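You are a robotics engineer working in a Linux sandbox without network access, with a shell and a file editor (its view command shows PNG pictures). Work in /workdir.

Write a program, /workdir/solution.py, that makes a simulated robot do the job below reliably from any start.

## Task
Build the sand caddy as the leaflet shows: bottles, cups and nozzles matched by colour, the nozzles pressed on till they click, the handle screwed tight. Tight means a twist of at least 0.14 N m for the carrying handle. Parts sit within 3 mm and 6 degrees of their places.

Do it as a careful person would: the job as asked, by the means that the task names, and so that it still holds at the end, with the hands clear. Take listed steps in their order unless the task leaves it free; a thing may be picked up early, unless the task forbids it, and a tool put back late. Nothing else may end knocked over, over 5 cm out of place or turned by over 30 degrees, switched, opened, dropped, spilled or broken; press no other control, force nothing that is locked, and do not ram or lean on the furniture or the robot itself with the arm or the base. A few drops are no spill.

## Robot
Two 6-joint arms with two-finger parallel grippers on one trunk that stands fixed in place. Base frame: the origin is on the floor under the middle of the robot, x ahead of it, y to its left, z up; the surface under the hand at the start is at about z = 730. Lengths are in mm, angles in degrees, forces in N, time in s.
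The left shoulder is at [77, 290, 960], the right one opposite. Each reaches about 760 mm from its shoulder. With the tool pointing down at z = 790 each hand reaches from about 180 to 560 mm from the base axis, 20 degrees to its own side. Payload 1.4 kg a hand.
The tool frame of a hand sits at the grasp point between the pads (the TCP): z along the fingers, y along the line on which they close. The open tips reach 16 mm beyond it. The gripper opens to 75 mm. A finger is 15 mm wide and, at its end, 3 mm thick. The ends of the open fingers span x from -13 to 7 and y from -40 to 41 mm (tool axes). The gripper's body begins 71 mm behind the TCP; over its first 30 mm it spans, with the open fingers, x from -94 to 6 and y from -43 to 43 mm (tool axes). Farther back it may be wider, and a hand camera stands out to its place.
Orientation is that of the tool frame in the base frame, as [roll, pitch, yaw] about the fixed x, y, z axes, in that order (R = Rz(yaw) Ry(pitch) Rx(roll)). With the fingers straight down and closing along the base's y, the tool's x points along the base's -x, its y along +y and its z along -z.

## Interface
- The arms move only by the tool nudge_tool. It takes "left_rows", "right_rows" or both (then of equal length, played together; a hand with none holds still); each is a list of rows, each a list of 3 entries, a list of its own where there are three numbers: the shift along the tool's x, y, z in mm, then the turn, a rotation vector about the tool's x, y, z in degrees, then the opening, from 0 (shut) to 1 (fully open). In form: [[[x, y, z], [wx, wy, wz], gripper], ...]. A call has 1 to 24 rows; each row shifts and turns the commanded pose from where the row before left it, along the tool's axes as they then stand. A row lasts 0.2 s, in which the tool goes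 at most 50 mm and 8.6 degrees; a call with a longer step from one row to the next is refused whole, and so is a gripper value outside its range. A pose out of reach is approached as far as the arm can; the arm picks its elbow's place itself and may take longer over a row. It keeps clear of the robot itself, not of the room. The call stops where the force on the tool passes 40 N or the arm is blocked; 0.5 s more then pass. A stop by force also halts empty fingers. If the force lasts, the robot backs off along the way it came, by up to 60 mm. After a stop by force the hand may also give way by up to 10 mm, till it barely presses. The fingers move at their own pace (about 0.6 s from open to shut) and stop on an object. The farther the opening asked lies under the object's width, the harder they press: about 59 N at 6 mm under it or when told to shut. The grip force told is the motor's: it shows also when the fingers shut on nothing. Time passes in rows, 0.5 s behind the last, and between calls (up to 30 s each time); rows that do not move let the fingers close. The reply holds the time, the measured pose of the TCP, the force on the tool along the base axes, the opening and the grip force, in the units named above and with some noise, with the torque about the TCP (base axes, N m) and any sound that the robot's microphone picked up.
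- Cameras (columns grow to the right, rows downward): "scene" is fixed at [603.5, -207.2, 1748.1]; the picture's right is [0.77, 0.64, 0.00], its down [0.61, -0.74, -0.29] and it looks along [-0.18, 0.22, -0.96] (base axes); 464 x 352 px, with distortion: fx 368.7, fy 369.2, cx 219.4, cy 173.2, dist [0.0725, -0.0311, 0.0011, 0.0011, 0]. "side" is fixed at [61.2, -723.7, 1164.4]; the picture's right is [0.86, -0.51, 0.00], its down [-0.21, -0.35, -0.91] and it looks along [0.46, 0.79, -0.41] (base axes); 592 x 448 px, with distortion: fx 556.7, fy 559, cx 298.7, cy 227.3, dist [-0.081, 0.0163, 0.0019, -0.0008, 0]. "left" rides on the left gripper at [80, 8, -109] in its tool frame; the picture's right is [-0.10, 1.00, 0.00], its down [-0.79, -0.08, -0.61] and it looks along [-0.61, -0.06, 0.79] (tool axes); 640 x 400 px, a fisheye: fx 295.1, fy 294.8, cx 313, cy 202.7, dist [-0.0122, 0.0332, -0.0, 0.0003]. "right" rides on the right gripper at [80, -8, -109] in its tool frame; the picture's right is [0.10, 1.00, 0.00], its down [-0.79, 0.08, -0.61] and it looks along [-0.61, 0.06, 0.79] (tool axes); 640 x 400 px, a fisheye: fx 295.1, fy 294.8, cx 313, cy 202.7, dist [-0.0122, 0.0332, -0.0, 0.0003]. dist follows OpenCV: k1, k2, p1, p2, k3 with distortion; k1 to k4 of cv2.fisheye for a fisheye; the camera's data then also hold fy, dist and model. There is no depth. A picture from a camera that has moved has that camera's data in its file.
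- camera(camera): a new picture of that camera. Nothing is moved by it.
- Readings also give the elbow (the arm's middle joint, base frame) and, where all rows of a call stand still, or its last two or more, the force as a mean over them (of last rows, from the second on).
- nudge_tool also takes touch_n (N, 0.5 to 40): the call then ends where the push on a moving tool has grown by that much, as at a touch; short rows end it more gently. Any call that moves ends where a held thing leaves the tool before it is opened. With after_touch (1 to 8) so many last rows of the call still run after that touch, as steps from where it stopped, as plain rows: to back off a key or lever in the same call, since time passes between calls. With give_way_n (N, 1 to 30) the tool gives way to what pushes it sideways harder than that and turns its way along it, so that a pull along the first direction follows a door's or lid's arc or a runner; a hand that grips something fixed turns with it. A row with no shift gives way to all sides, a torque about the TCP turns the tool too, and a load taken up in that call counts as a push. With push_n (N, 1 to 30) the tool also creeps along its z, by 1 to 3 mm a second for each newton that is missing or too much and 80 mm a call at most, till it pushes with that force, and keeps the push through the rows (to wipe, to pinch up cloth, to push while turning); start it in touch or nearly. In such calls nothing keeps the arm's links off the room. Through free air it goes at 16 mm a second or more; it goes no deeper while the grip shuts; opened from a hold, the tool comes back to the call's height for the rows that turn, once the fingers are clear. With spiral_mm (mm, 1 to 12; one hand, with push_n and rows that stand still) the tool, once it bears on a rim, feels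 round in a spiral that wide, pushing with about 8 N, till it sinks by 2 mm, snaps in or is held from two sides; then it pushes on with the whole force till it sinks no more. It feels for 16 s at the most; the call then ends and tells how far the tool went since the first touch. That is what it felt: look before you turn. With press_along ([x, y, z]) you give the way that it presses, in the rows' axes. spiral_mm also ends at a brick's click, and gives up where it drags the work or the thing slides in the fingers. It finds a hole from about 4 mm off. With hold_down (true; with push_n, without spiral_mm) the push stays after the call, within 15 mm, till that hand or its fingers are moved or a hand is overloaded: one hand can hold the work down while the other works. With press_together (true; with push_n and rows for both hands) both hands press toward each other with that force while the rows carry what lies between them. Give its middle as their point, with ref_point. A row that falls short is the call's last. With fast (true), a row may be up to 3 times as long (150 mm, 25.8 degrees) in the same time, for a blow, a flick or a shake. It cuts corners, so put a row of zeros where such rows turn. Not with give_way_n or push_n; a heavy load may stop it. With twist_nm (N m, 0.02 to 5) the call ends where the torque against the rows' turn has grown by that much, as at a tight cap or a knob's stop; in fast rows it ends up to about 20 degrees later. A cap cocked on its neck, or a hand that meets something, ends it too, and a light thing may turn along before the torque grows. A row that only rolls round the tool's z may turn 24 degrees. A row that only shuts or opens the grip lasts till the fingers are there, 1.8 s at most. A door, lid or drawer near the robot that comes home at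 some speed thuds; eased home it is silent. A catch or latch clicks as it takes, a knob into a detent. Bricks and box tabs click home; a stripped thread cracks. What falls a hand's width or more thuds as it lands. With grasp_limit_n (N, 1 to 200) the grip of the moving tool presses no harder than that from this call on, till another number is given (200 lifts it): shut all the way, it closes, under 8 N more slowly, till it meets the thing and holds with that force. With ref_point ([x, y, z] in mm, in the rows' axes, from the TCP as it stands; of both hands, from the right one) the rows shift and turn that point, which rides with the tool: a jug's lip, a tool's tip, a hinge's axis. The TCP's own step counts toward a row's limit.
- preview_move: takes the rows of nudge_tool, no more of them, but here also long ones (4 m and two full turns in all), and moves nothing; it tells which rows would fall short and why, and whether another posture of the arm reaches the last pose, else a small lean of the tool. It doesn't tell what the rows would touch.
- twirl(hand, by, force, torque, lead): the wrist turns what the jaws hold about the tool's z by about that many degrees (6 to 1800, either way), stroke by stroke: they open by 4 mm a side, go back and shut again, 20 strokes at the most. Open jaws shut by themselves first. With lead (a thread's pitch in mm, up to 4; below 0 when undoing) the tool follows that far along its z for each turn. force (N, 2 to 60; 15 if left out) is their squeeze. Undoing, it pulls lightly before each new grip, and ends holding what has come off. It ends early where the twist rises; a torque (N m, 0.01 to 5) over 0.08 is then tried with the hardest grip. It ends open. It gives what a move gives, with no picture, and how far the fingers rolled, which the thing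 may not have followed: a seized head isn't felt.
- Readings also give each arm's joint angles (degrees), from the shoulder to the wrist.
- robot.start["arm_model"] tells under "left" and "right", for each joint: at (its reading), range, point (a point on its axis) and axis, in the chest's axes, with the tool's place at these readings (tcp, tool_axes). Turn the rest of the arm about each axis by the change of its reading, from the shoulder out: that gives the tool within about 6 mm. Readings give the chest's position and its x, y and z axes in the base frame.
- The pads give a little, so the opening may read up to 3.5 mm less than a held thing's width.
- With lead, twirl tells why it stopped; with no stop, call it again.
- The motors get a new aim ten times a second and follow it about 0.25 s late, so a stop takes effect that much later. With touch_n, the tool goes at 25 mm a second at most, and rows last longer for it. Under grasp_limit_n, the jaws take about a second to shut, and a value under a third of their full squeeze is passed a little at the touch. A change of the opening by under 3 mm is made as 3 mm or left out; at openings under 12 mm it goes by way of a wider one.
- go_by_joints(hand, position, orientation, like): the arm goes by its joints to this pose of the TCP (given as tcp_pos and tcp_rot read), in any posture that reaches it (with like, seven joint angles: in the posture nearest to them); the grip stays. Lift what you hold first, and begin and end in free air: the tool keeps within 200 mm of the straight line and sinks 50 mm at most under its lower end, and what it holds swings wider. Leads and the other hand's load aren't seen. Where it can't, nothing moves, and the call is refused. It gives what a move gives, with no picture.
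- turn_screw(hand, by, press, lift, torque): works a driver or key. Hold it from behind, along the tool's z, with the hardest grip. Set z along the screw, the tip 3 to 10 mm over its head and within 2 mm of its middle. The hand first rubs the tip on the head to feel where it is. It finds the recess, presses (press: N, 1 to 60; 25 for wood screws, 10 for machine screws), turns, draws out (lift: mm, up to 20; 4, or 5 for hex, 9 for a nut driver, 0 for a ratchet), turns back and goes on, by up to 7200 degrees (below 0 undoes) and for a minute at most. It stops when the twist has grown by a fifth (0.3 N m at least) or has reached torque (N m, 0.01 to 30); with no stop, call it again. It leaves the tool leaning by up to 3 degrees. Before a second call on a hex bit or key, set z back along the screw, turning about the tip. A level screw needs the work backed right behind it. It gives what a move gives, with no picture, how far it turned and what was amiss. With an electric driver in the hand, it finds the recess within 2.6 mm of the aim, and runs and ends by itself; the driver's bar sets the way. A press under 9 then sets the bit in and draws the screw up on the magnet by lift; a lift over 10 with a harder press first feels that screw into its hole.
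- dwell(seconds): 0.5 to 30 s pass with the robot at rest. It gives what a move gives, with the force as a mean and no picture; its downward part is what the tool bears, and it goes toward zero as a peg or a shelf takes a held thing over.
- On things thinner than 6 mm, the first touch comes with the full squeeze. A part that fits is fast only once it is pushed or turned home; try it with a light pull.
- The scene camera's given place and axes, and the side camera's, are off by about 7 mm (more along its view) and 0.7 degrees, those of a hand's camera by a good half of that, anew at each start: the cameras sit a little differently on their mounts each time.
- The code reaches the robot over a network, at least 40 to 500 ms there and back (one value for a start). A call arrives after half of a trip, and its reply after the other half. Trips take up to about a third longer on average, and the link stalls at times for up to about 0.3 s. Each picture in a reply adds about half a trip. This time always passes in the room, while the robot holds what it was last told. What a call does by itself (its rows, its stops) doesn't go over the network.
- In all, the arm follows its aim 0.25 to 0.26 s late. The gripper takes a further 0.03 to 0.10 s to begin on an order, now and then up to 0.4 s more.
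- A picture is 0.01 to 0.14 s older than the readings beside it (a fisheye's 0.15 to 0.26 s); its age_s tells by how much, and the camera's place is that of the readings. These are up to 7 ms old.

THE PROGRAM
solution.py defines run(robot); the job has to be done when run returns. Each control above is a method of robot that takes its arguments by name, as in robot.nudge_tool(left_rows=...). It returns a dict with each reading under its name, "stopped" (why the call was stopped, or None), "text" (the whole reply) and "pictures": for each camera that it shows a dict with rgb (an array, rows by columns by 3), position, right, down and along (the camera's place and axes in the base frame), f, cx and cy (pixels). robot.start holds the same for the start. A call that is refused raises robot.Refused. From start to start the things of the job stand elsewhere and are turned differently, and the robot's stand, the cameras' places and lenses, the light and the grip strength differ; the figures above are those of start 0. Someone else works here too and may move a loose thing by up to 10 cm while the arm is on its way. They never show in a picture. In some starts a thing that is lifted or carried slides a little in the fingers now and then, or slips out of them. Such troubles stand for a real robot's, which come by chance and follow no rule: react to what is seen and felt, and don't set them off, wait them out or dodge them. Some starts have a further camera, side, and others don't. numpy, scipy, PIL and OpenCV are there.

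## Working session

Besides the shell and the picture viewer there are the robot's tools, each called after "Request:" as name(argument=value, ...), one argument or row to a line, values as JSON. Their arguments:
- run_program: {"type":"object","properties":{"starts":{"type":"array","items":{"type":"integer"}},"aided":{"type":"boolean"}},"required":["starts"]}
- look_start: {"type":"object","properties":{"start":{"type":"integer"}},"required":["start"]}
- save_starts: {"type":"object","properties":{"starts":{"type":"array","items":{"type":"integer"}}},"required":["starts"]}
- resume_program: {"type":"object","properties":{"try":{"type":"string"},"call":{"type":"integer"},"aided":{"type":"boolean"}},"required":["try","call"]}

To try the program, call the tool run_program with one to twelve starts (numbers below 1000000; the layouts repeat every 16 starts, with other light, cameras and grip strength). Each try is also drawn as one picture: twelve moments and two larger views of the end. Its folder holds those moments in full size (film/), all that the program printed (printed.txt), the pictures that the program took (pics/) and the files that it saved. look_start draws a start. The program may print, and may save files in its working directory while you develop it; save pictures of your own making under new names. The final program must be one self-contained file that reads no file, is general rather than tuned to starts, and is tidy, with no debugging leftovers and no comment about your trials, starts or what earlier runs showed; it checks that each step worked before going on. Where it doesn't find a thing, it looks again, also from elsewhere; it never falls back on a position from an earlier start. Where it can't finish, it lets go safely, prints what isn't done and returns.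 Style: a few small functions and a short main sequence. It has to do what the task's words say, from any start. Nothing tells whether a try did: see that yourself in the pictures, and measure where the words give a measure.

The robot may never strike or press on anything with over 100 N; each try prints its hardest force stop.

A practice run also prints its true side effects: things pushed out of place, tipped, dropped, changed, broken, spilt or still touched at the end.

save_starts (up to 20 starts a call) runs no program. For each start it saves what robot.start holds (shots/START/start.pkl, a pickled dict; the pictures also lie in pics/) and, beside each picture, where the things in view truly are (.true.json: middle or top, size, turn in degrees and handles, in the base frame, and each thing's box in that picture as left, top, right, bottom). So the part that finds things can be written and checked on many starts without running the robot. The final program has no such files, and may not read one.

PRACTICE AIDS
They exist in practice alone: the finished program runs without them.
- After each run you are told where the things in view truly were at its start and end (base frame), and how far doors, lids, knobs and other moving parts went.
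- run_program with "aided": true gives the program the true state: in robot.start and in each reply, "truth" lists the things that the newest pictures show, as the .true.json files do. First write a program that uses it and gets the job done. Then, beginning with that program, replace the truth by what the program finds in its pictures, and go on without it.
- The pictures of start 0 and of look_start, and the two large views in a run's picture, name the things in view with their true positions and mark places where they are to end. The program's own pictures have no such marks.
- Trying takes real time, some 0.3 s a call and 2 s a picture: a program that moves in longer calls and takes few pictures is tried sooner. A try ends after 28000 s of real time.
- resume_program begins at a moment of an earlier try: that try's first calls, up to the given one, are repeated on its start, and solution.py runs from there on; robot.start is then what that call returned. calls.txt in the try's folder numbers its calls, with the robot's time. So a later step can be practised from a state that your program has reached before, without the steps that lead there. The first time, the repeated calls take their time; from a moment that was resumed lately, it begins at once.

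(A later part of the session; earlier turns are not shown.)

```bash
        line = pixels[:, None] + offsets[:, None] * normals[:, None]
        across = normals[:, None, ::-1] * [1, -1]
        colours = sum(self.sample(line + side * across) for side in (-1, 0, 1)) / 3
        vivid = colours - 0.6 * colours.mean(2, keepdims=True)
        slope = 2 * norm(gaussian_filter1d(vivid, 1.6, axis=1, order=1, mode="nearest"), axis=2)
        smooth = gaussian_filter1d(colours, 1.5, axis=1, mode="nearest")
        inner, outer = smooth[:, 4:-12], smooth[:, 13:-3]
        as_strong = np.clip(2 * np.hypot(*chroma(outer)) / (np.hypot(*chroma(inner)) + 1e-6) - 0.6, 0, 1)
        fitting = np.zeros(as_strong.shape)
        for paint in set(paints):
            at = paints == paint
            if paint == "finger":
                fitting[at] = np.clip((105 - inner[at].max(2)) / 25, 0, 1) * (outer[at].sum(2) > 1.2 * inner[at].sum(2))
            elif paint in COLOURS:
                fitting[at] = likeness(inner[at], paint) * (1 - 0.9 * likeness(outer[at], paint) * as_strong[at])
            else:
                fitting[at] = likeness(inner[at], paint)
        before, here, after, offsets = slope[:, 7:-9], slope[:, 8:-8], slope[:, 9:-7], offsets[8:-8]
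        score = np.sqrt(here) * fitting * (here >= before) * (here > after) * (1 - 0.4 * (offsets / reach) ** 2)
        best = np.arange(len(score)), score.argmax(1)
        finer = 0.25 * (before - after)[best] / np.minimum((before - 2 * here + after)[best], -1e-6)
        found = (score[best] > 0) & (fitting[best] > 0.4) & (here[best] > 2.5)
        return np.where(found, offsets[best[1]] + finer, 0), found * np.clip(here[best] / 8, 0, 1)


def cast(scene, rays):
    """What rays from the camera meet in a scene {thing: pose}: its number in the scene, the paint and the depth."""
    who, paints, depths = np.full(len(rays), -1), np.full(len(rays), "", "U8"), np.full(len(rays), np.inf)
    for number, (thing, where) in enumerate(scene.items()):
        for lathe, offset in thing.surfaces:
            near = np.flatnonzero(norm(np.cross(rays, apply(where @ offset, lathe.middle)), axis=1)
                                  < lathe.reach * norm(rays, axis=1))
            if len(near):
                back = inv(where @ offset)
                depth, paint = lathe.hit(back[:3, 3], rays[near] @ back[:3, :3].T)
                first = depth < depths[near]
                who[near[first]], paints[near[first]], depths[near[first]] = number, paint[first], depth[first]
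    return who, paints, depths


def outline(picture, scene, thing):
    """The visible borders of a thing's paints: points (in its frame), their pixels' outward normals, the paints."""
    where, number = scene[thing], list(scene).index(thing)
    points, tangents = [], []
    for lathe, offset in thing.surfaces:
        if set(lathe.paints) != {"plain"}:
            on, along = lathe.lines(inv(where @ offset)[:3, 3], np.clip(norm(where[:3, 3]) / 110, 1.2, 4))
            points.append(apply(offset, on))
            tangents.append(along @ (where @ offset)[:3, :3].T)
    points, tangents = np.vstack(points), np.vstack(tangents)
    seen = apply(where, points)
    side = np.cross(seen, tangents)
    side /= norm(side, axis=1, keepdims=True) + 1e-9
    (who_a, paint_a, depth_a), (who_b, paint_b, depth_b) = cast(scene, seen - 0.03 * side), cast(scene, seen + 0.03 * side)
    own_a = (who_a == number) & (paint_a != "plain") & (np.abs(depth_a - 1) < 0.03)
    own_b = (who_b == number) & (paint_b != "plain") & (np.abs(depth_b - 1) < 0.03)
    pixels = picture.pixels(seen)
    normals = (picture.pixels(seen + 0.1 * tangents) - pixels)[:, ::-1] * [1, -1]
    normals /= norm(normals, axis=1, keepdims=True) + 1e-12
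    outward = ((picture.pixels(seen + 0.1 * side) - pixels) * normals).sum(1) * np.where(own_a, 1, -1)
    keep = (paint_a != paint_b) & (own_a | own_b) & picture.shows(pixels)
    return points[keep], (normals * np.sign(outward)[:, None])[keep], np.where(own_a, paint_a, paint_b)[keep]


def fit(picture, borders, locate, mean, covariance, reaches):
    """Find the unknowns that lay borders on the picture's edges.

    borders(x) lists groups of (points, normals, paints); locate(x) gives each group's pose in the camera's frame.
    Returns the unknowns, their covariance and, for each group, how many points show and how many lie on an edge.
    """
    x, prior = mean.copy(), inv(covariance)
    for reach in reaches:
        groups = borders(x)
        normals, paints = np.vstack([group[1] for group in groups]), np.concatenate([group[2] for group in groups])
        if not len(paints):
            return mean, covariance, [(0, 0)] * len(groups)

        def pixels(at):
            return picture.pixels(np.vstack([apply(where, group[0]) for where, group in zip(locate(at), groups)]))

        here = pixels(x)
        offsets, clarity = picture.edges(here, normals, paints, reach)
        slopes = np.array([((pixels(x + 0.01 * unit) - here) * normals).sum(1) / 0.01 for unit in np.eye(len(x))]).T
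        move = np.zeros(len(x))
        for scale in reach * np.array([1, 0.5, 0.3, 0.3]):
            weights = clarity / (1 + ((slopes @ move - offsets) / scale) ** 2) ** 2 / (1.5 * scale) ** 2
            information = slopes.T @ (slopes * weights[:, None]) + prior
            move = np.linalg.solve(information, slopes.T @ (weights * offsets) + prior @ (mean - x))
        x = x + move
    on_edge = (clarity > 0) & (np.abs(slopes @ move - offsets) < 1.1)
    parts = np.split(on_edge, np.cumsum([len(group[0]) for group in groups])[:-1])
    return x, inv(information), [(len(part), int(part.sum())) for part in parts]


def find_mount(picture, mount, opening):
    """The camera's true pose in the tool's frame, from the fingers' outline in its picture."""
    ends = FINGER + [0, opening / 2, 0]
    points = np.linspace(ends[:-1], ends[1:], 15)[1::2].reshape(-1, 3)
    tangents = np.tile(np.diff(ends, axis=0), (7, 1))
    points, tangents = np.vstack([points, points * [1, -1, 1]]), np.vstack([tangents, tangents * [-1, 1, -1]])

    def locate(x):
        return [inv(mount @ step(x))]

    def borders(x):
        seen, further = (picture.pixels(apply(locate(x)[0], points + part * tangents)) for part in (0, 0.01))
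        normals = (further - seen)[:, ::-1] * [-1, 1]
        return [(points, normals / norm(normals, axis=1, keepdims=True), np.full(len(points), "finger"))]

    spread = np.diag(np.square([2, 2, 5, 0.3, 0.3, 0.3]))
    x, _, [(shown, matched)] = fit(picture, borders, locate, np.zeros(6), spread, (22, 16, 12, 8, 5, 3, 2, 2))
    return mount @ step(x), matched / shown


E
cat > src/c_arm.py <<'E'
# ---------------------------------------------------------------- the arms

JOINTS = [0, 1, 3, 4, 5, 6]
FRICTION = np.array([0.27, 0.75, 0.55, 0.48, 0.5, 0.43])  # how far a moving joint trails its command
PLAY = np.array([0.15, 0, 0, 0, 0.08, 0.08])  # how far a link trails its motor
# an arm's unknown errors: its base's pose, its joints' zeros, its sag, its hand's pose, and the hand's passing error
BASE, ZEROS, SAG, HAND, PASSING = slice(0, 6), slice(6, 12), slice(12, 15), slice(15, 21), slice(21, 27)
ERROR_SPREAD = np.array([15, 15, 4, 0.6, 0.8, 3, 0.1, 0.8, 0.8, 3, 2, 1.5, 0.3, 0.2, 0.3,
                         0.7, 0.5, 0.7, 0.2, 0.25, 0.2, 0.4, 0.5, 0.4, 0.1, 0.1, 0.1])
ELBOW_BEND = 38  # the least bend at which the elbow still steers well


class Arm:
    """One arm: its kinematics, its calibration against the pictures, and its moves."""

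    def __init__(self, robot, side):
        self.robot, self.side = robot, side
        start, model = robot.start, robot.start["arm_model"][side]
        chest = pose(Rotation.from_matrix(np.transpose(start["chest axes"])).as_matrix(), start["chest position"])
        self.zero, self.limits = np.array(model["at"])[JOINTS], np.array(model["range"])[JOINTS]
        self.points = apply(chest, model["point"])[JOINTS]
        self.axes = np.array(model["axis"])[JOINTS] @ chest[:3, :3].T
        self.axes /= norm(self.axes, axis=1, keepdims=True)
        self.home = chest @ pose(Rotation.from_matrix(np.transpose(model["tool_axes"])).as_matrix(), model["tcp"])
        self.base = self.points[0]
        self.errors, self.doubt = np.zeros(len(ERROR_SPREAD)), np.diag(ERROR_SPREAD ** 2)
        self.motors = self.links = self.zero
        self.read(start)
        self.command, self.in_step, self.grip = self.motors, False, 1.0
        camera = start["pictures"][side]
        axes = Rotation.from_matrix(np.transpose([camera["right"], camera["down"], camera["along"]])).as_matrix()
        self.mount = inv(self.chain(self.motors)[0]) @ pose(axes, camera["position"])

    def chain(self, angles):
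        """The tool's pose at these joint angles, with each joint's axis and point."""
        link, axes, points = np.eye(4), [], []
        for axis, point, angle in zip(self.axes, self.points, angles - self.zero):
            axes.append(link[:3, :3] @ axis)
            points.append(apply(link, point))
            turn = pose(axis * angle)
            turn[:3, 3] = point - turn[:3, :3] @ point
            link = link @ turn
        return link @ self.home, np.array(axes), np.array(points)

    def jacobian(self, angles):
        """The tool's shift (mm) and turn for a radian of each joint."""
        tool, axes, points = self.chain(angles)
        return np.vstack([np.cross(axes, tool[:3, 3] - points).T, axes.T])

    def true(self, links, errors=None):
        """Where the hand truly is when its links are at these angles."""
        errors = self.errors if errors is None else errors
        upper, fore, wrist = np.radians(np.cumsum(links[1:4]))
        sag = np.r_[0, errors[SAG] * [np.sin(upper), np.sin(fore), np.sin(wrist)], 0, 0]
        stand = pose(errors[BASE][3:], self.base + errors[BASE][:3]) @ pose(at=-self.base)
        return stand @ self.chain(links + errors[ZEROS] + sag)[0] @ step(errors[HAND] + errors[PASSING])

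    @property
    def pose(self):
        return self.true(self.links)

    def solve(self, goal, near=None, model=None):
        """The joint angles that put the hand at a pose, or None."""
        angles, weights = self.links if near is None else near, np.array([1, 1, 1, 200, 200, 200])
        for _ in range(30):
            tool = (model or self.true)(angles)
            miss = np.r_[goal[:3, 3] - tool[:3, 3], np.radians(change(goal @ inv(tool))[3:])] * weights
            if np.abs(miss).max() < 0.02:
                return angles
            slopes = self.jacobian(angles) * weights[:, None]
            turn = np.degrees(np.linalg.solve(slopes.T @ slopes + 20 * np.eye(6), slopes.T @ miss))
            angles = np.clip(angles + turn * min(1, 25 / np.abs(turn).max()), *(self.limits + [2, -2]).T)
        return None

    def reaches(self, goal):
        angles = self.solve(goal)
        return angles is not None and angles[2] > ELBOW_BEND

    def read(self, reply):
        side = self.side
        tool = pose(Rotation.from_euler("xyz", reply[f"{side}_tcp_rot"], degrees=True).as_matrix(), reply[f"{side}_tcp_pos"])
        rounded = np.array(reply[f"{side}_joint angles"])[JOINTS]
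        exact = self.solve(tool, rounded, lambda angles: self.chain(angles)[0])
        self.motors = rounded if exact is None else exact
        self.links = np.clip(self.links, self.motors - PLAY, self.motors + PLAY)
        self.opening, self.squeeze = reply[f"{side}_opening"], reply[f"{side}_grasp_force"]
        self.force, self.torque = np.array(reply[f"{side}_wrist_force"]), np.array(reply[f"{side}_torque"])
        self.reply = reply

    def send(self, commands, rest=2, **options):
        """Play joint commands, one a row, and then rest for some rows."""
        tools, rows = [self.chain(angles)[0] for angles in [self.command, *commands]], []
        for here, there in zip(tools, tools[1:]):
            whole = change(inv(here) @ there)
            count = int(max(norm(whole[:3]) / 48, norm(whole[3:]) / 8.4)) + 1
            for index in range(count):
                row = change(inv(between(here, there, index / count)) @ between(here, there, (index + 1) / count))
                rows.append([row[:3].tolist(), row[3:].tolist(), self.grip])
        rows += [[[0, 0, 0], [0, 0, 0], self.grip]] * rest
        for first in range(0, len(rows), 24):
            self.read(self.robot.nudge_tool(**{f"{self.side}_rows": rows[first:first + 24]}, **options))
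            if self.reply["stopped"] or "out of reach" in self.reply["text"]:
                self.command, self.in_step = self.motors, False
                return False
        self.command = commands[-1] if commands else self.command
        return True

    def get_in_step(self):
        """Make the robot's commanded pose known again. For free air only."""
        if not self.in_step:
            tool = self.chain(self.motors)[0]
            self.command, self.in_step = self.motors, True
            angles = Rotation.from_matrix(tool[:3, :3]).as_euler("xyz", degrees=True)
            self.read(self.robot.go_by_joints(hand=self.side, position=tool[:3, 3].tolist(), orientation=angles.tolist()))

    def follow(self, path, rest=2, **options):
        """Take the hand through true poses, one a row, each joint led by as much as its friction holds it back."""
        links, command, commands = self.links, self.command, []
        lead = command - self.motors
        for goal in path:
            ahead = self.solve(goal, links)
            if ahead is None:
                raise Failure(f"the {self.side} hand can't reach {goal[:3, 3].round()}")
            way, moving = np.sign(ahead - links), np.abs(ahead - links) > 0.025
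            lead = np.where(moving, way * np.clip(lead * way, FRICTION, 1.5 * FRICTION), lead)
            command = np.where(moving, ahead + way * PLAY + lead, command)
            links = np.where(moving, ahead, links)
            commands.append(command)
        return self.send(commands, rest, **options)

    def glide(self, *goals, pace=30, rest=2, **options):
        """Move in straight lines through true poses, at so many mm a row."""
        path = [self.pose]
        for goal in goals:
            start, whole = path[-1], change(inv(path[-1]) @ goal)
            count = int(max(norm(whole[:3]) / pace, norm(whole[3:]) / 6.5)) + 1
            path += [between(start, goal, (index + 1) / count) for index in range(count)]
        return self.follow(path[1:], rest, **options)

    def settle(self, goal, point=(0, 0, 0), within=0.5):
        """Move to a pose, and correct till a point (in the tool's frame) is that near to where it should be."""
        for _ in range(7):
            self.glide(goal, pace=12)
            if norm(apply(self.pose, point) - apply(goal, point)) < within:
                return True
        return False

    def set_opening(self, width, **options):
        self.grip = float(np.clip(width / 75, 0, 1))
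        self.send([], rest=2, **options)

    def picture(self):
        picture = Picture(self.robot.camera(camera=self.side)["pictures"][self.side])
        picture.hide_gripper(inv(self.mount), self.opening)
        return picture

    def calibrate_mount(self):
        for attempt in range(3):
            picture = Picture((self.robot.camera(camera=self.side) if attempt else self.robot.start)["pictures"][self.side])
            mount, match = find_mount(picture, self.mount, self.opening)
            if match > 0.6:
                self.mount = mount
                return
            self.glide(shifted(self.pose, (-15, 0, 15)))
        raise Failure(f"the {self.side} camera doesn't show its fingers")


E
cat > src/d_scene.py <<'E'
# ---------------------------------------------------------------- seeing where things are

# how far a thing may be from where it is thought to be: shifts along and turns about its own axes
STILL = (0, 0, 0, 0, 0, 0)
RESTING = (2, 2, 0, 0, 0, 0)
ROUGH = (12, 12, 0, 0, 0, 0)
FOOT_RESTING = (1.5, 1.5, 0, 0, 0, 1)
FOOT_ROUGH = (12, 12, 0, 0, 0, 8)
NEAR, FAR = (6, 4, 2.5, 2), (16, 11, 7, 4, 2.5, 2)  # how many pixels an edge is sought from its border, round by round


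class Sighting:
    """One picture fitted with the arm's errors and the places of some things ({thing: spread}) as unknowns."""

    def __init__(self, arm, picture, things, loose, reaches=NEAR):
        self.arm, self.loose = arm, {thing: np.flatnonzero(spread) for thing, spread in loose.items()}
        self.things = [thing for thing in things if thing.place is not None]
        spreads = np.concatenate([np.array(spread, float)[self.loose[thing]] for thing, spread in loose.items()])
        mean = np.r_[arm.errors, 0 * spreads]
        covariance = np.diag(np.r_[0 * arm.errors, spreads ** 2])
        covariance[:len(arm.errors), :len(arm.errors)] = arm.doubt
        mean[PASSING] = covariance[PASSING] = covariance[:, PASSING] = 0
        covariance[PASSING, PASSING] = np.diag(ERROR_SPREAD[PASSING] ** 2)

        def borders(x):
            scene = dict(zip(self.things, self.in_camera(x, self.things)))
            return [outline(picture, scene, thing) for thing in loose]

        self.x, self.covariance, counts = fit(picture, borders, lambda x: self.in_camera(x, loose), mean, covariance, reaches)
        self.shown = {thing: shown for thing, (shown, _) in zip(loose, counts)}
        self.match = {thing: matched / max(shown, 25) for thing, (shown, matched) in zip(loose, counts)}

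    def places(self, x):
        places, first = {}, len(self.arm.errors)
        for thing, free in self.loose.items():
            move = np.zeros(6)
            move[free] = x[first:first + len(free)]
            middle = pose(at=UP * thing.height / 2)
            places[thing], first = thing.place @ middle @ step(move) @ inv(middle), first + len(free)
        return places

    def in_camera(self, x, things):
        hand, places = self.arm.true(self.arm.links, x[:len(self.arm.errors)]), self.places(x)

        def where(thing):
            if not isinstance(thing, Thing):
                return hand if thing is self.arm else pose() if thing is None else thing.pose
            return where(thing.carrier) @ places.get(thing, thing.place)

        back = inv(hand @ self.arm.mount)
        return [back @ where(thing) for thing in things]

    def sees(self, thing):
        return self.match[thing] > {"bottle": 0.42, "handle": 0.45}.get(thing.kind, 0.55)

    def accept(self):
        count = len(self.arm.errors)
        for thing, place in self.places(self.x).items():
            if self.sees(thing):
                thing.place = place
        self.arm.errors, self.arm.doubt = self.x[:count], self.covariance[:count, :count]


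def on_plane(arm, picture, pixel, height):
    """Where a pixel's ray meets a level plane; None if that is not on the table's reachable part."""
    camera = arm.pose @ arm.mount
    ray = camera[:3, :3] @ picture.ray(pixel)
    if ray[2] > -0.1:
        return None
    point = camera[:3, 3] + ray * (height - camera[2, 3]) / ray[2]
    return point if 120 < point[0] < 680 and abs(point[1]) < 680 else None


def guess_foot(arm, picture):
    """The foot's pose from the patches of its cups' colours, or None."""
    spots = {colour: [point[:2] for point in (on_plane(arm, picture, middle, TABLE + 24) for middle, _ in picture.blobs(colour)[:8])
                      if point is not None] for colour in COLOURS}
    cups = {colour: complex(*cup_place(colour)[:2, 3]) for colour in COLOURS}
    spots = [(cups[colour], complex(*spot)) for colour in COLOURS for spot in spots[colour]]
    best = []
    for cup_a, spot_a in spots:
        for cup_b, spot_b in spots:
            if cup_a != cup_b and abs(abs(spot_b - spot_a) / abs(cup_b - cup_a) - 1) < 0.2:
                turn = (spot_b - spot_a) / (cup_b - cup_a)
                agree = [(cup, spot) for cup, spot in spots if abs(spot_a + (cup - cup_a) * turn - spot) < 17]
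                best = max(best, agree, key=lambda pairs: len({cup for cup, _ in pairs}))
    if len({cup for cup, _ in best}) < 4:
        return None
    cups, spots = np.array(best).T
    turn = np.angle(np.vdot(cups - cups.mean(), spots - spots.mean()))
    middle = spots.mean() - cups.mean() * np.exp(1j * turn)
    return pose((0, 0, np.degrees(turn)), (middle.real, middle.imag, TABLE))


E
cat > build.py <<'E'
import glob,sys
open('core.py','w').write(''.join(open(f).read() for f in sorted(glob.glob('src/*.py'))).rstrip()+'\n')
E
cat > dev.py <<'E'
"""Development hooks: logs every call, keeps the truth, draws the fits."""
import numpy as np, pickle, cv2, os, time, core
from core import *
np.set_printoptions(precision=2,suppress=True,linewidth=200)
LOG=open('dev.txt','a',buffering=1)
def log(*a): print(*a,file=LOG)
class Spy:
    def __init__(s,robot): s.r=robot; s.start=robot.start; s.Refused=robot.Refused; s.truth={}; s.n=0; s.note(robot.start); s.t=robot.start['t']; s.pic=None
    def note(s,r):
        for t in r.get('truth') or []: s.truth[t['name']]=t
    def __getattr__(s,name):
        def call(**kw):
            r=getattr(s.r,name)(**kw); s.note(r); s.n+=1; s.t=r.get('t',s.t)
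            if name=='camera': s.pic=r['pictures']; return r
            extra=[l for l in r['text'].split('\n') if not l.startswith(('t:','left_','right_','chest','left joints allow','right joints allow'))]
            if extra or r['stopped']: log('   !!',s.n,name,r['stopped'],extra)
            return r
        return call
    def true(s,thing):
        n={'foot':'caddy foot','handle':'carrying handle'}.get(thing.name,thing.name.replace('bottle','sand bottle')); t=s.truth.get(n)
        return t and (t['centre'],t['yaw'],t['tilt'],t['foot_top_z'])
_init=Sighting.__init__; count=[0]; DRAW=[True]
def init(self,arm,picture,things,loose,reaches=NEAR):
    t0=time.process_time(); _init(self,arm,picture,things,loose,reaches); count[0]+=1
    mv=self.x[27:]
    log(f'   fit {count[0]} call {getattr(arm.robot,"n",0)}',' '.join(f'{t.name}:{self.match[t]:.2f}/{self.shown[t]}' for t in loose),'moved',mv if len(mv)<16 else '','pass',self.x[PASSING][:3],f'{time.process_time()-t0:.1f}s')
    if DRAW[0]:
        im=cv2.resize(np.clip(picture.rgb,0,255).astype(np.uint8)[...,::-1],None,fx=2,fy=2,interpolation=cv2.INTER_CUBIC)
        scene=dict(zip(self.things,self.in_camera(self.x,self.things)))
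        for t in loose:
            p,n,pa=outline(picture,scene,t)
            if not len(p): continue
            uv=picture.pixels(apply(scene[t],p)); off,w=picture.edges(uv,n,pa,2)
            for u,o,ww in zip(uv,off,w): cv2.circle(im,tuple(((u+.5)*2-.5).round().astype(int).tolist()),1,(255,255,255) if ww>0 and abs(o)<1.1 else (0,0,255),-1)
        os.makedirs('fit',exist_ok=True); cv2.imwrite(f'fit/{count[0]:03d}.jpg',im,[cv2.IMWRITE_JPEG_QUALITY,85])
Sighting.__init__=init
def state(arm,tag=''):
    p=arm.pose; log(f'{tag} call {arm.robot.n} t={arm.robot.t} {arm.side} at',p[:3,3],'head',round(heading_of(p),1),'tilt',round(180-lean_of(p),1),'lead',arm.command-arm.motors,'F',arm.force,'T',arm.torque,'open',arm.opening,arm.squeeze)
E
cat > exp1.py <<'E'
from dev import *
def calib(arm,foot,things):
    sg=1 if arm.side=='left' else -1
    arm.get_in_step(); arm.calibrate_mount()
    arm.glide(pointing(-sg*20,5,(360,sg*90,960)))
    pic=arm.picture(); foot.put(guess_foot(arm,pic)); log(foot.pose[:3,3],change(foot.pose)[5],arm.robot.true(foot))
    s=Sighting(arm,pic,things,{foot:STILL},FAR); s.accept()
    c=foot.pose[:3,3]; h0=np.degrees(np.arctan2(*(c-arm.base)[1::-1]))
    for dh,tilt,z,back in[(0,15,880,70),(35,15,830,50),(0,30,805,45),(-35,15,830,50),(0,5,840,80)]:
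        a=np.radians(h0+dh); g=pointing(h0+dh,tilt,(c[0]-back*np.cos(a),c[1]-back*np.sin(a),z))
        while not arm.reaches(g): g=shifted(g,[-10*np.cos(np.radians(h0)),-10*np.sin(np.radians(h0)),0])
        arm.glide(g); e0=arm.pose; s=Sighting(arm,arm.picture(),things,{foot:STILL},FAR); s.accept(); log('  innovation',change(inv(e0)@arm.pose),'miss',change(inv(g)@e0))
    log('errors',arm.errors)
def run(robot):
    robot=Spy(robot); L=Arm(robot,'left'); R=Arm(robot,'right'); foot=make_foot(); things=[foot]
    R.get_in_step(); R.glide(pointing(0,0,(280,-330,990)))
    calib(L,foot,things)
    # settle tests
    c=foot.pose[:3,3]; h0=np.degrees(np.arctan2(*(c-L.base)[1::-1])); rng=np.random.default_rng(0)
    g0=pointing(h0,22,(c[0]-10,c[1]+10,800))
    for i in range(6):
        g=shifted(g0,rng.normal(0,2,3))
        for k in range(6):
            L.glide(g,pace=12); m=L.pose[:3,3]-g[:3,3]; log('settle',i,k,m,'dq',L.solve(g)-L.links,'lead',L.command-L.motors)
            if norm(m)<.4: break
    # stiffness: press on the table with shut fingers
    L.set_opening(0)
    g=pointing(h0,22,(c[0]-130,c[1]+40,760)); L.glide(shifted(g,UP*50),g)
    for dz in (10,5,5,5,5,5,5,5,5,-10,-10,-10,-10):
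        q=L.solve(shifted(L.chain(L.command)[0],-UP*dz),L.command,lambda a:L.chain(a)[0]); L.send([q],rest=3); state(L,'press')
        log('    tau',L.jacobian(L.motors).T@np.r_[L.force/1000,L.torque], 'tauF',L.jacobian(L.motors).T@np.r_[L.force/1000,0,0,0])
    L.glide(shifted(g,UP*60))
    # drag the foot by its stud
    L.set_opening(20)
    g=pointing(h0,22,c+UP*(WASHER_TOP+17)); L.glide(shifted(g,UP*60),shifted(g,UP*25))
    s=Sighting(L,L.picture(),things,{foot:FOOT_RESTING}); s.accept()
    g=pointing(h0,22,foot.pose[:3,3]+UP*(WASHER_TOP+19))@pose(at=(0,0,0)); g=shifted(g,-g[:3,2]*[1,1,0]*8)
    L.settle(g); L.picture(); L.set_opening(0); state(L,'gripped'); L.picture()
    L.glide(shifted(g,UP*10),pace=5); state(L,'lifted'); L.picture(); log(robot.true(foot))
    L.glide(shifted(g,[-100,-30,10]),pace=10); state(L,'moved'); L.picture(); log(robot.true(foot))
    L.glide(shifted(g,[-100,-30,0]),pace=5); state(L,'down'); L.set_opening(20); L.glide(shifted(L.pose,UP*100)); L.picture(); log(robot.true(foot))
E
cat > solution.py <<'E'
import sys; sys.path.insert(0,'/workdir')
from exp1 import run
E
python3 build.py; python3 -c "
import core,pickle,numpy as np
from core import *
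np.set_printoptions(precision=2,suppress=True)
for s in range(16):
    class R: start=pickle.load(open(f'shots/{s}/start.pkl','rb'))
    for h in ('left','right'):
        a=Arm(R,h); p=Picture(R.start['pictures'][h]); m,q=find_mount(p,a.mount,a.opening); g=guess_foot(a,p); print(s,h,round(q,2),change(inv(a.mount)@m),None if g is None else change(g)[[0,1,5]],end=' | ')
    print()
"
```

```text
0 left 0.96 [-0.32  1.48  4.51  0.21  0.09  0.16] [524.68  26.6  -62.69] | 0 right 0.97 [ 0.13 -0.73 -4.16  0.1   0.12  0.08] [523.13  72.18 -62.62] | 
1 left 0.97 [-1.73 -0.7   8.52 -0.14  0.    0.15] [504.33 -35.08  -9.87] | 1 right 0.94 [ 1.37  0.18  2.73 -0.04  0.09  0.16] [535.66 -71.34  -8.99] | 
2 left 0.94 [-0.56 -2.76  5.61  0.03  0.19  0.04] [467.75 109.04 168.59] | 2 right 0.95 [-1.29 -0.57  2.36 -0.16 -0.04 -0.36] [476.46 128.41 168.79] | 
3 left 0.97 [ 0.27 -1.04 -6.19  0.23  0.12  0.25] [477.45  59.95 177.21] | 3 right 0.94 [ 0.88  1.38 -5.34  0.09 -0.03 -0.22] [449.43  17.05 176.47] | 
4 left 0.94 [-1.41 -1.53  4.   -0.06  0.02  0.39] [490.64  85.87 163.7 ] | 4 right 0.97 [ 2.79 -4.3   0.01  0.23  0.06 -0.14] [479.26 161.25 164.11] | 
5 left 0.96 [ 4.43  1.97  0.03 -0.35  0.51  0.13] [ 440.36  -70.18 -173.18] | 5 right 0.95 [ 0.51 -0.84  2.96  0.01 -0.03 -0.29] [ 442.04  -30.28 -170.36] | 
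6 left 0.96 [ 1.67 -1.73  3.02 -0.02  0.28  0.  ] [ 443.11   31.24 -168.35] | 6 right 0.89 [ 1.06  0.83  2.87 -0.47  0.04  0.04] [ 450.21    9.31 -166.67] | 
7 left 0.91 [ 2.05  0.73  5.46  0.12  0.08 -0.25] [ 457.32 -116.01   55.34] | 7 right 0.96 [ 2.6  -0.1  -6.02  0.18  0.11  0.03] [451.99 -88.02  55.11] | 
8 left 0.94 [ 0.5   1.45 -1.86 -0.19  0.08  0.22] [480.11  21.97 -84.48] | 8 right 0.93 [-1.95  1.32 -9.42 -0.01 -0.33 -0.41] [474.84  35.57 -83.1 ] | 
9 left 0.89 [-0.62 -1.49  5.5  -0.08  0.16  0.19] [ 471.76  -51.17 -146.61] | 9 right 0.96 [-1.03  2.35 -4.6   0.01 -0.1  -0.11] [ 433.31  -28.25 -152.71] | 
10 left 0.96 [-0.33  3.11  5.57 -0.18  0.05 -0.06] [470.27  61.75 179.17] | 10 right 0.94 [-2.41 -0.62 -7.16  0.06 -0.09 -0.49] [494.96  61.45 176.68] | 
11 left 0.97 [-2.12  2.17 -2.08 -0.09  0.21  0.6 ] [487.93  52.2  -43.31] | 11 right 0.97 [-1.17 -3.6  -3.05  0.38 -0.12 -0.07] [541.12  47.88 -48.12] | 
12 left 0.96 [-0.04 -0.79  3.19 -0.03  0.18  0.2 ] [ 464.92   10.55 -101.66] | 12 right 0.93 [ 1.79  2.18 -1.59 -0.03 -0.05 -0.12] [ 473.17   27.78 -101.76] | 
13 left 0.96 [ 0.02 -0.46  0.31 -0.02  0.06  0.03] [457.47 -85.18 -33.37] | 13 right 0.96 [ 0.09 -2.01 -1.18 -0.11  0.05 -0.33] [409.09 -70.39 -32.1 ] | 
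14 left 0.88 [-0.33  0.51 -5.56  0.08  0.22  0.02] [442.88 -44.85  55.21] | 14 right 0.93 [-0.65  4.32  9.04 -0.34  0.04 -0.15] [434.71 -35.29  61.23] | 
15 left 0.95 [ 0.03 -0.65  1.42  0.17  0.03  0.09] [453.98  49.09 177.77] | 15 right 0.94 [ 0.34 -1.13  4.12  0.04  0.11 -0.29] [452.5   40.33 169.16] | 
```

```bash
cd /workdir && ls && cat solution.py && cat build.py && cat src/a_geometry.py
```

```text
__pycache__
build.py
cal0.pkl
cal1.pkl
cal_004_start12.pkl
cal_004_start8.pkl
core.py
dev.py
devlib.py
dump.py
exp1.py
finger.pkl
geo.py
kin.py
mont.py
pics
runs
shots
solution.py
src
start0
t1.py
t10.py
t11.py
t2.py
t3.py
t4.py
t5.py
t6.py
t7.py
t8.py
t9.py
vis0.py
vis1.py
import sys; sys.path.insert(0,'/workdir')
from exp1 import run
import glob,sys
open('core.py','w').write(''.join(open(f).read() for f in sorted(glob.glob('src/*.py'))).rstrip()+'\n')
"""Build the sand caddy: bottles into their cups, nozzles onto the bottles, the handle onto the stud.

Every part is a turned shape whose outline is fitted to the hand cameras' pictures. The same fits
calibrate the arms, whose true poses differ from their readings. Lengths are in mm, angles in degrees.
"""
import cv2
import numpy as np
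from numpy.linalg import inv, norm
from scipy.ndimage import gaussian_filter1d
from scipy.spatial.transform import Rotation

COLOURS = ["red", "yellow", "green", "blue", "purple"]  # the cups, anticlockwise
TABLE = 730.0
TRAY_FLOOR = TABLE + 4
CUP_RING, CUP_FLOOR, CUP_RIM = 56.0, 14.0, 31.4
STUD_TOP, WASHER_TOP = 34.0, 16.0
BOTTLE_TOP, HANDLE_TOP = 77.0, 157.0
UP = np.array([0.0, 0.0, 1.0])


class Failure(Exception):
    """A step that could not be done."""


# ---------------------------------------------------------------- rigid motions

def pose(turn=(0, 0, 0), at=(0, 0, 0)):
    """A 4x4 pose from a rotation (vector or matrix) and a place."""
    turn = np.asarray(turn, float)
    result = np.eye(4)
    result[:3, :3] = turn if turn.ndim == 2 else cv2.Rodrigues(np.radians(turn))[0]
    result[:3, 3] = at
    return result


def step(change):
    """The pose of a shift and a rotation vector, given as six numbers."""
    return pose(change[3:], change[:3])


def change(motion):
    """The six numbers of a pose: the reverse of step."""
    return np.r_[motion[:3, 3], Rotation.from_matrix(motion[:3, :3]).as_rotvec(degrees=True)]


def apply(motion, points):
    return np.asarray(points, float) @ motion[:3, :3].T + motion[:3, 3]


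def shifted(start, by):
    return pose(at=by) @ start


def between(start, goal, part):
    return start @ step(change(inv(start) @ goal) * part)


def lean_of(upright):
    """How far a pose's z axis is from the vertical."""
    return np.degrees(np.arccos(np.clip(upright[2, 2], -1, 1)))


def pointing(heading, tilt, at=(0, 0, 0)):
    """A tool pose whose fingers point down, tilted forward along the heading."""
    return pose((0, 0, heading), at) @ pose((0, 180 - tilt, 0))


def heading_of(tool):
    return np.degrees(np.arctan2(-tool[0, 1], tool[1, 1]))


# ---------------------------------------------------------------- the parts

class Lathe:
    """A turned surface, from profile points (radius, height, paint of the face that starts there)."""

    def __init__(self, *profile):
        self.points = np.array([point[:2] for point in profile], float)
        self.paints = np.array([point[2] for point in profile[:-1]], "U8")
        self.start, self.run = self.points[:-1], np.diff(self.points, axis=0)
        self.run[self.run[:, 1] == 0, 1] = 0.01
        self.middle = UP * (self.points[:, 1].min() + self.points[:, 1].max()) / 2
        self.reach = norm(self.points - self.middle[1:], axis=1).max()

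    def hit(self, eye, rays):
        """For each ray, the distance (in ray lengths) to the surface and the paint there."""
        slope = np.where(np.abs(rays[:, 2:]) < 1e-6, 1e-6, rays[:, 2:])
        near, span = (self.start[:, 1] - eye[2]) / slope, self.run[:, 1] / slope
        p, q = eye[:2] + near[..., None] * rays[:, None, :2], span[..., None] * rays[:, None, :2]
        a = (q * q).sum(2) - self.run[:, 0] ** 2
        b = (p * q).sum(2) - self.start[:, 0] * self.run[:, 0]
        c = (p * p).sum(2) - self.start[:, 0] ** 2
        with np.errstate(all="ignore"):
            root = np.sqrt(b * b - a * c)
            along = np.stack([(root - b) / a, (-root - b) / a])
            depth = near + along * span
            depth = np.where((along >= 0) & (along <= 1) & (depth > 0), depth, np.inf).min(0)
        return depth.min(1), self.paints[depth.argmin(1)]

    def lines(self, eye, spacing):
        """Points and tangents on every line that may show as an edge from the eye."""
        points, tangents = [], []
        facing = np.arctan2(eye[1], eye[0])
        for radius, height in self.points[self.points[:, 0] > 0]:
            angle = facing + np.linspace(0, 2 * np.pi, int(2 * np.pi * radius / spacing) + 4, endpoint=False)
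            points.append(np.c_[radius * np.cos(angle), radius * np.sin(angle), np.full(len(angle), height)])
            tangents.append(np.c_[-np.sin(angle), np.cos(angle), 0 * angle])
        for (radius, height), (widen, rise) in zip(self.start, self.run):
            count = int(abs(rise) / spacing)
            cosine = (radius + widen / rise * (eye[2] - height)) / (norm(eye[:2]) + 1e-9)
            if count and abs(cosine) < 1:
                for angle in facing + np.arccos(cosine) * np.array([-1, 1]):
                    out = np.array([np.cos(angle), np.sin(angle), 0])
                    line = widen * out + rise * UP
                    points.append(radius * out + height * UP + np.outer((np.arange(count) + 0.5) / count, line))
                    tangents.append(np.tile(line / norm(line), (count, 1)))
        return np.vstack(points), np.vstack(tangents)


class Thing:
    """A part of the caddy. Its place is relative to its carrier: a hand, another part or (None) the room."""

    def __init__(self, kind, colour, radius, height, surfaces):
        self.kind, self.colour, self.radius, self.height = kind, colour, radius, height
        self.name = kind if colour not in COLOURS else f"{colour} {kind}"
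        self.surfaces = surfaces
        self.carrier, self.place = None, None

    @property
    def pose(self):
        return self.place if self.carrier is None else self.carrier.pose @ self.place

    def put(self, where, carrier=None):
        self.carrier, self.place = carrier, where if carrier is None else inv(carrier.pose) @ where


def cup_place(colour):
    """The middle of a cup's floor on the foot."""
    angle = np.radians(72 * COLOURS.index(colour))
    return pose(at=(CUP_RING * np.cos(angle), CUP_RING * np.sin(angle), CUP_FLOOR))


def make_foot():
    rim = CUP_RIM - CUP_FLOOR
    cups = [(Lathe((21.05, 0, c), (21.05, rim, c), (17.75, rim, c), (17.75, 0, c)), cup_place(c)) for c in COLOURS]
    disc = Lathe((85, 0, "plain"), (85, CUP_FLOOR, "plain"), (11, CUP_FLOOR, "plain"), (11, WASHER_TOP, "plain"),
                 (4, WASHER_TOP, "plain"), (4, STUD_TOP, "plain"), (0, STUD_TOP, ""))
    return Thing("foot", None, 85, STUD_TOP, cups + [(disc, pose())])


def make_bottle(c):
    shape = Lathe((0, 0, c), (15.2, 0, c), (16.2, 1, c), (16.2, 59.3, "plain"), (17, 62, "plain"), (15, 65, "plain"),
                  (10, 67, "plain"), (10, 76, "plain"), (8, BOTTLE_TOP, "plain"), (0, BOTTLE_TOP, ""))
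    return Thing("bottle", c, 17, BOTTLE_TOP, [(shape, pose())])


def make_nozzle(c):
    shape = Lathe((0, 0, c), (12.15, 0, c), (12.15, 10.8, c), (10.4, 12.5, c), (5.5, 12.5, c), (2.15, 29.5, c), (0, 29.5, ""))
    return Thing("nozzle", c, 12.5, 31, [(shape, pose())])


def make_handle():
    shape = Lathe((0, 0, "steel"), (12, 0, "steel"), (12, 14, "wood"), (9, 28, "wood"), (9, 120, "wood"), (12, 130, "wood"),
                  (17, 136, "wood"), (17, 153, "wood"), (12, HANDLE_TOP, "wood"), (0, HANDLE_TOP, ""))
    return Thing("handle", "wood", 17, HANDLE_TOP, [(shape, pose())])
```

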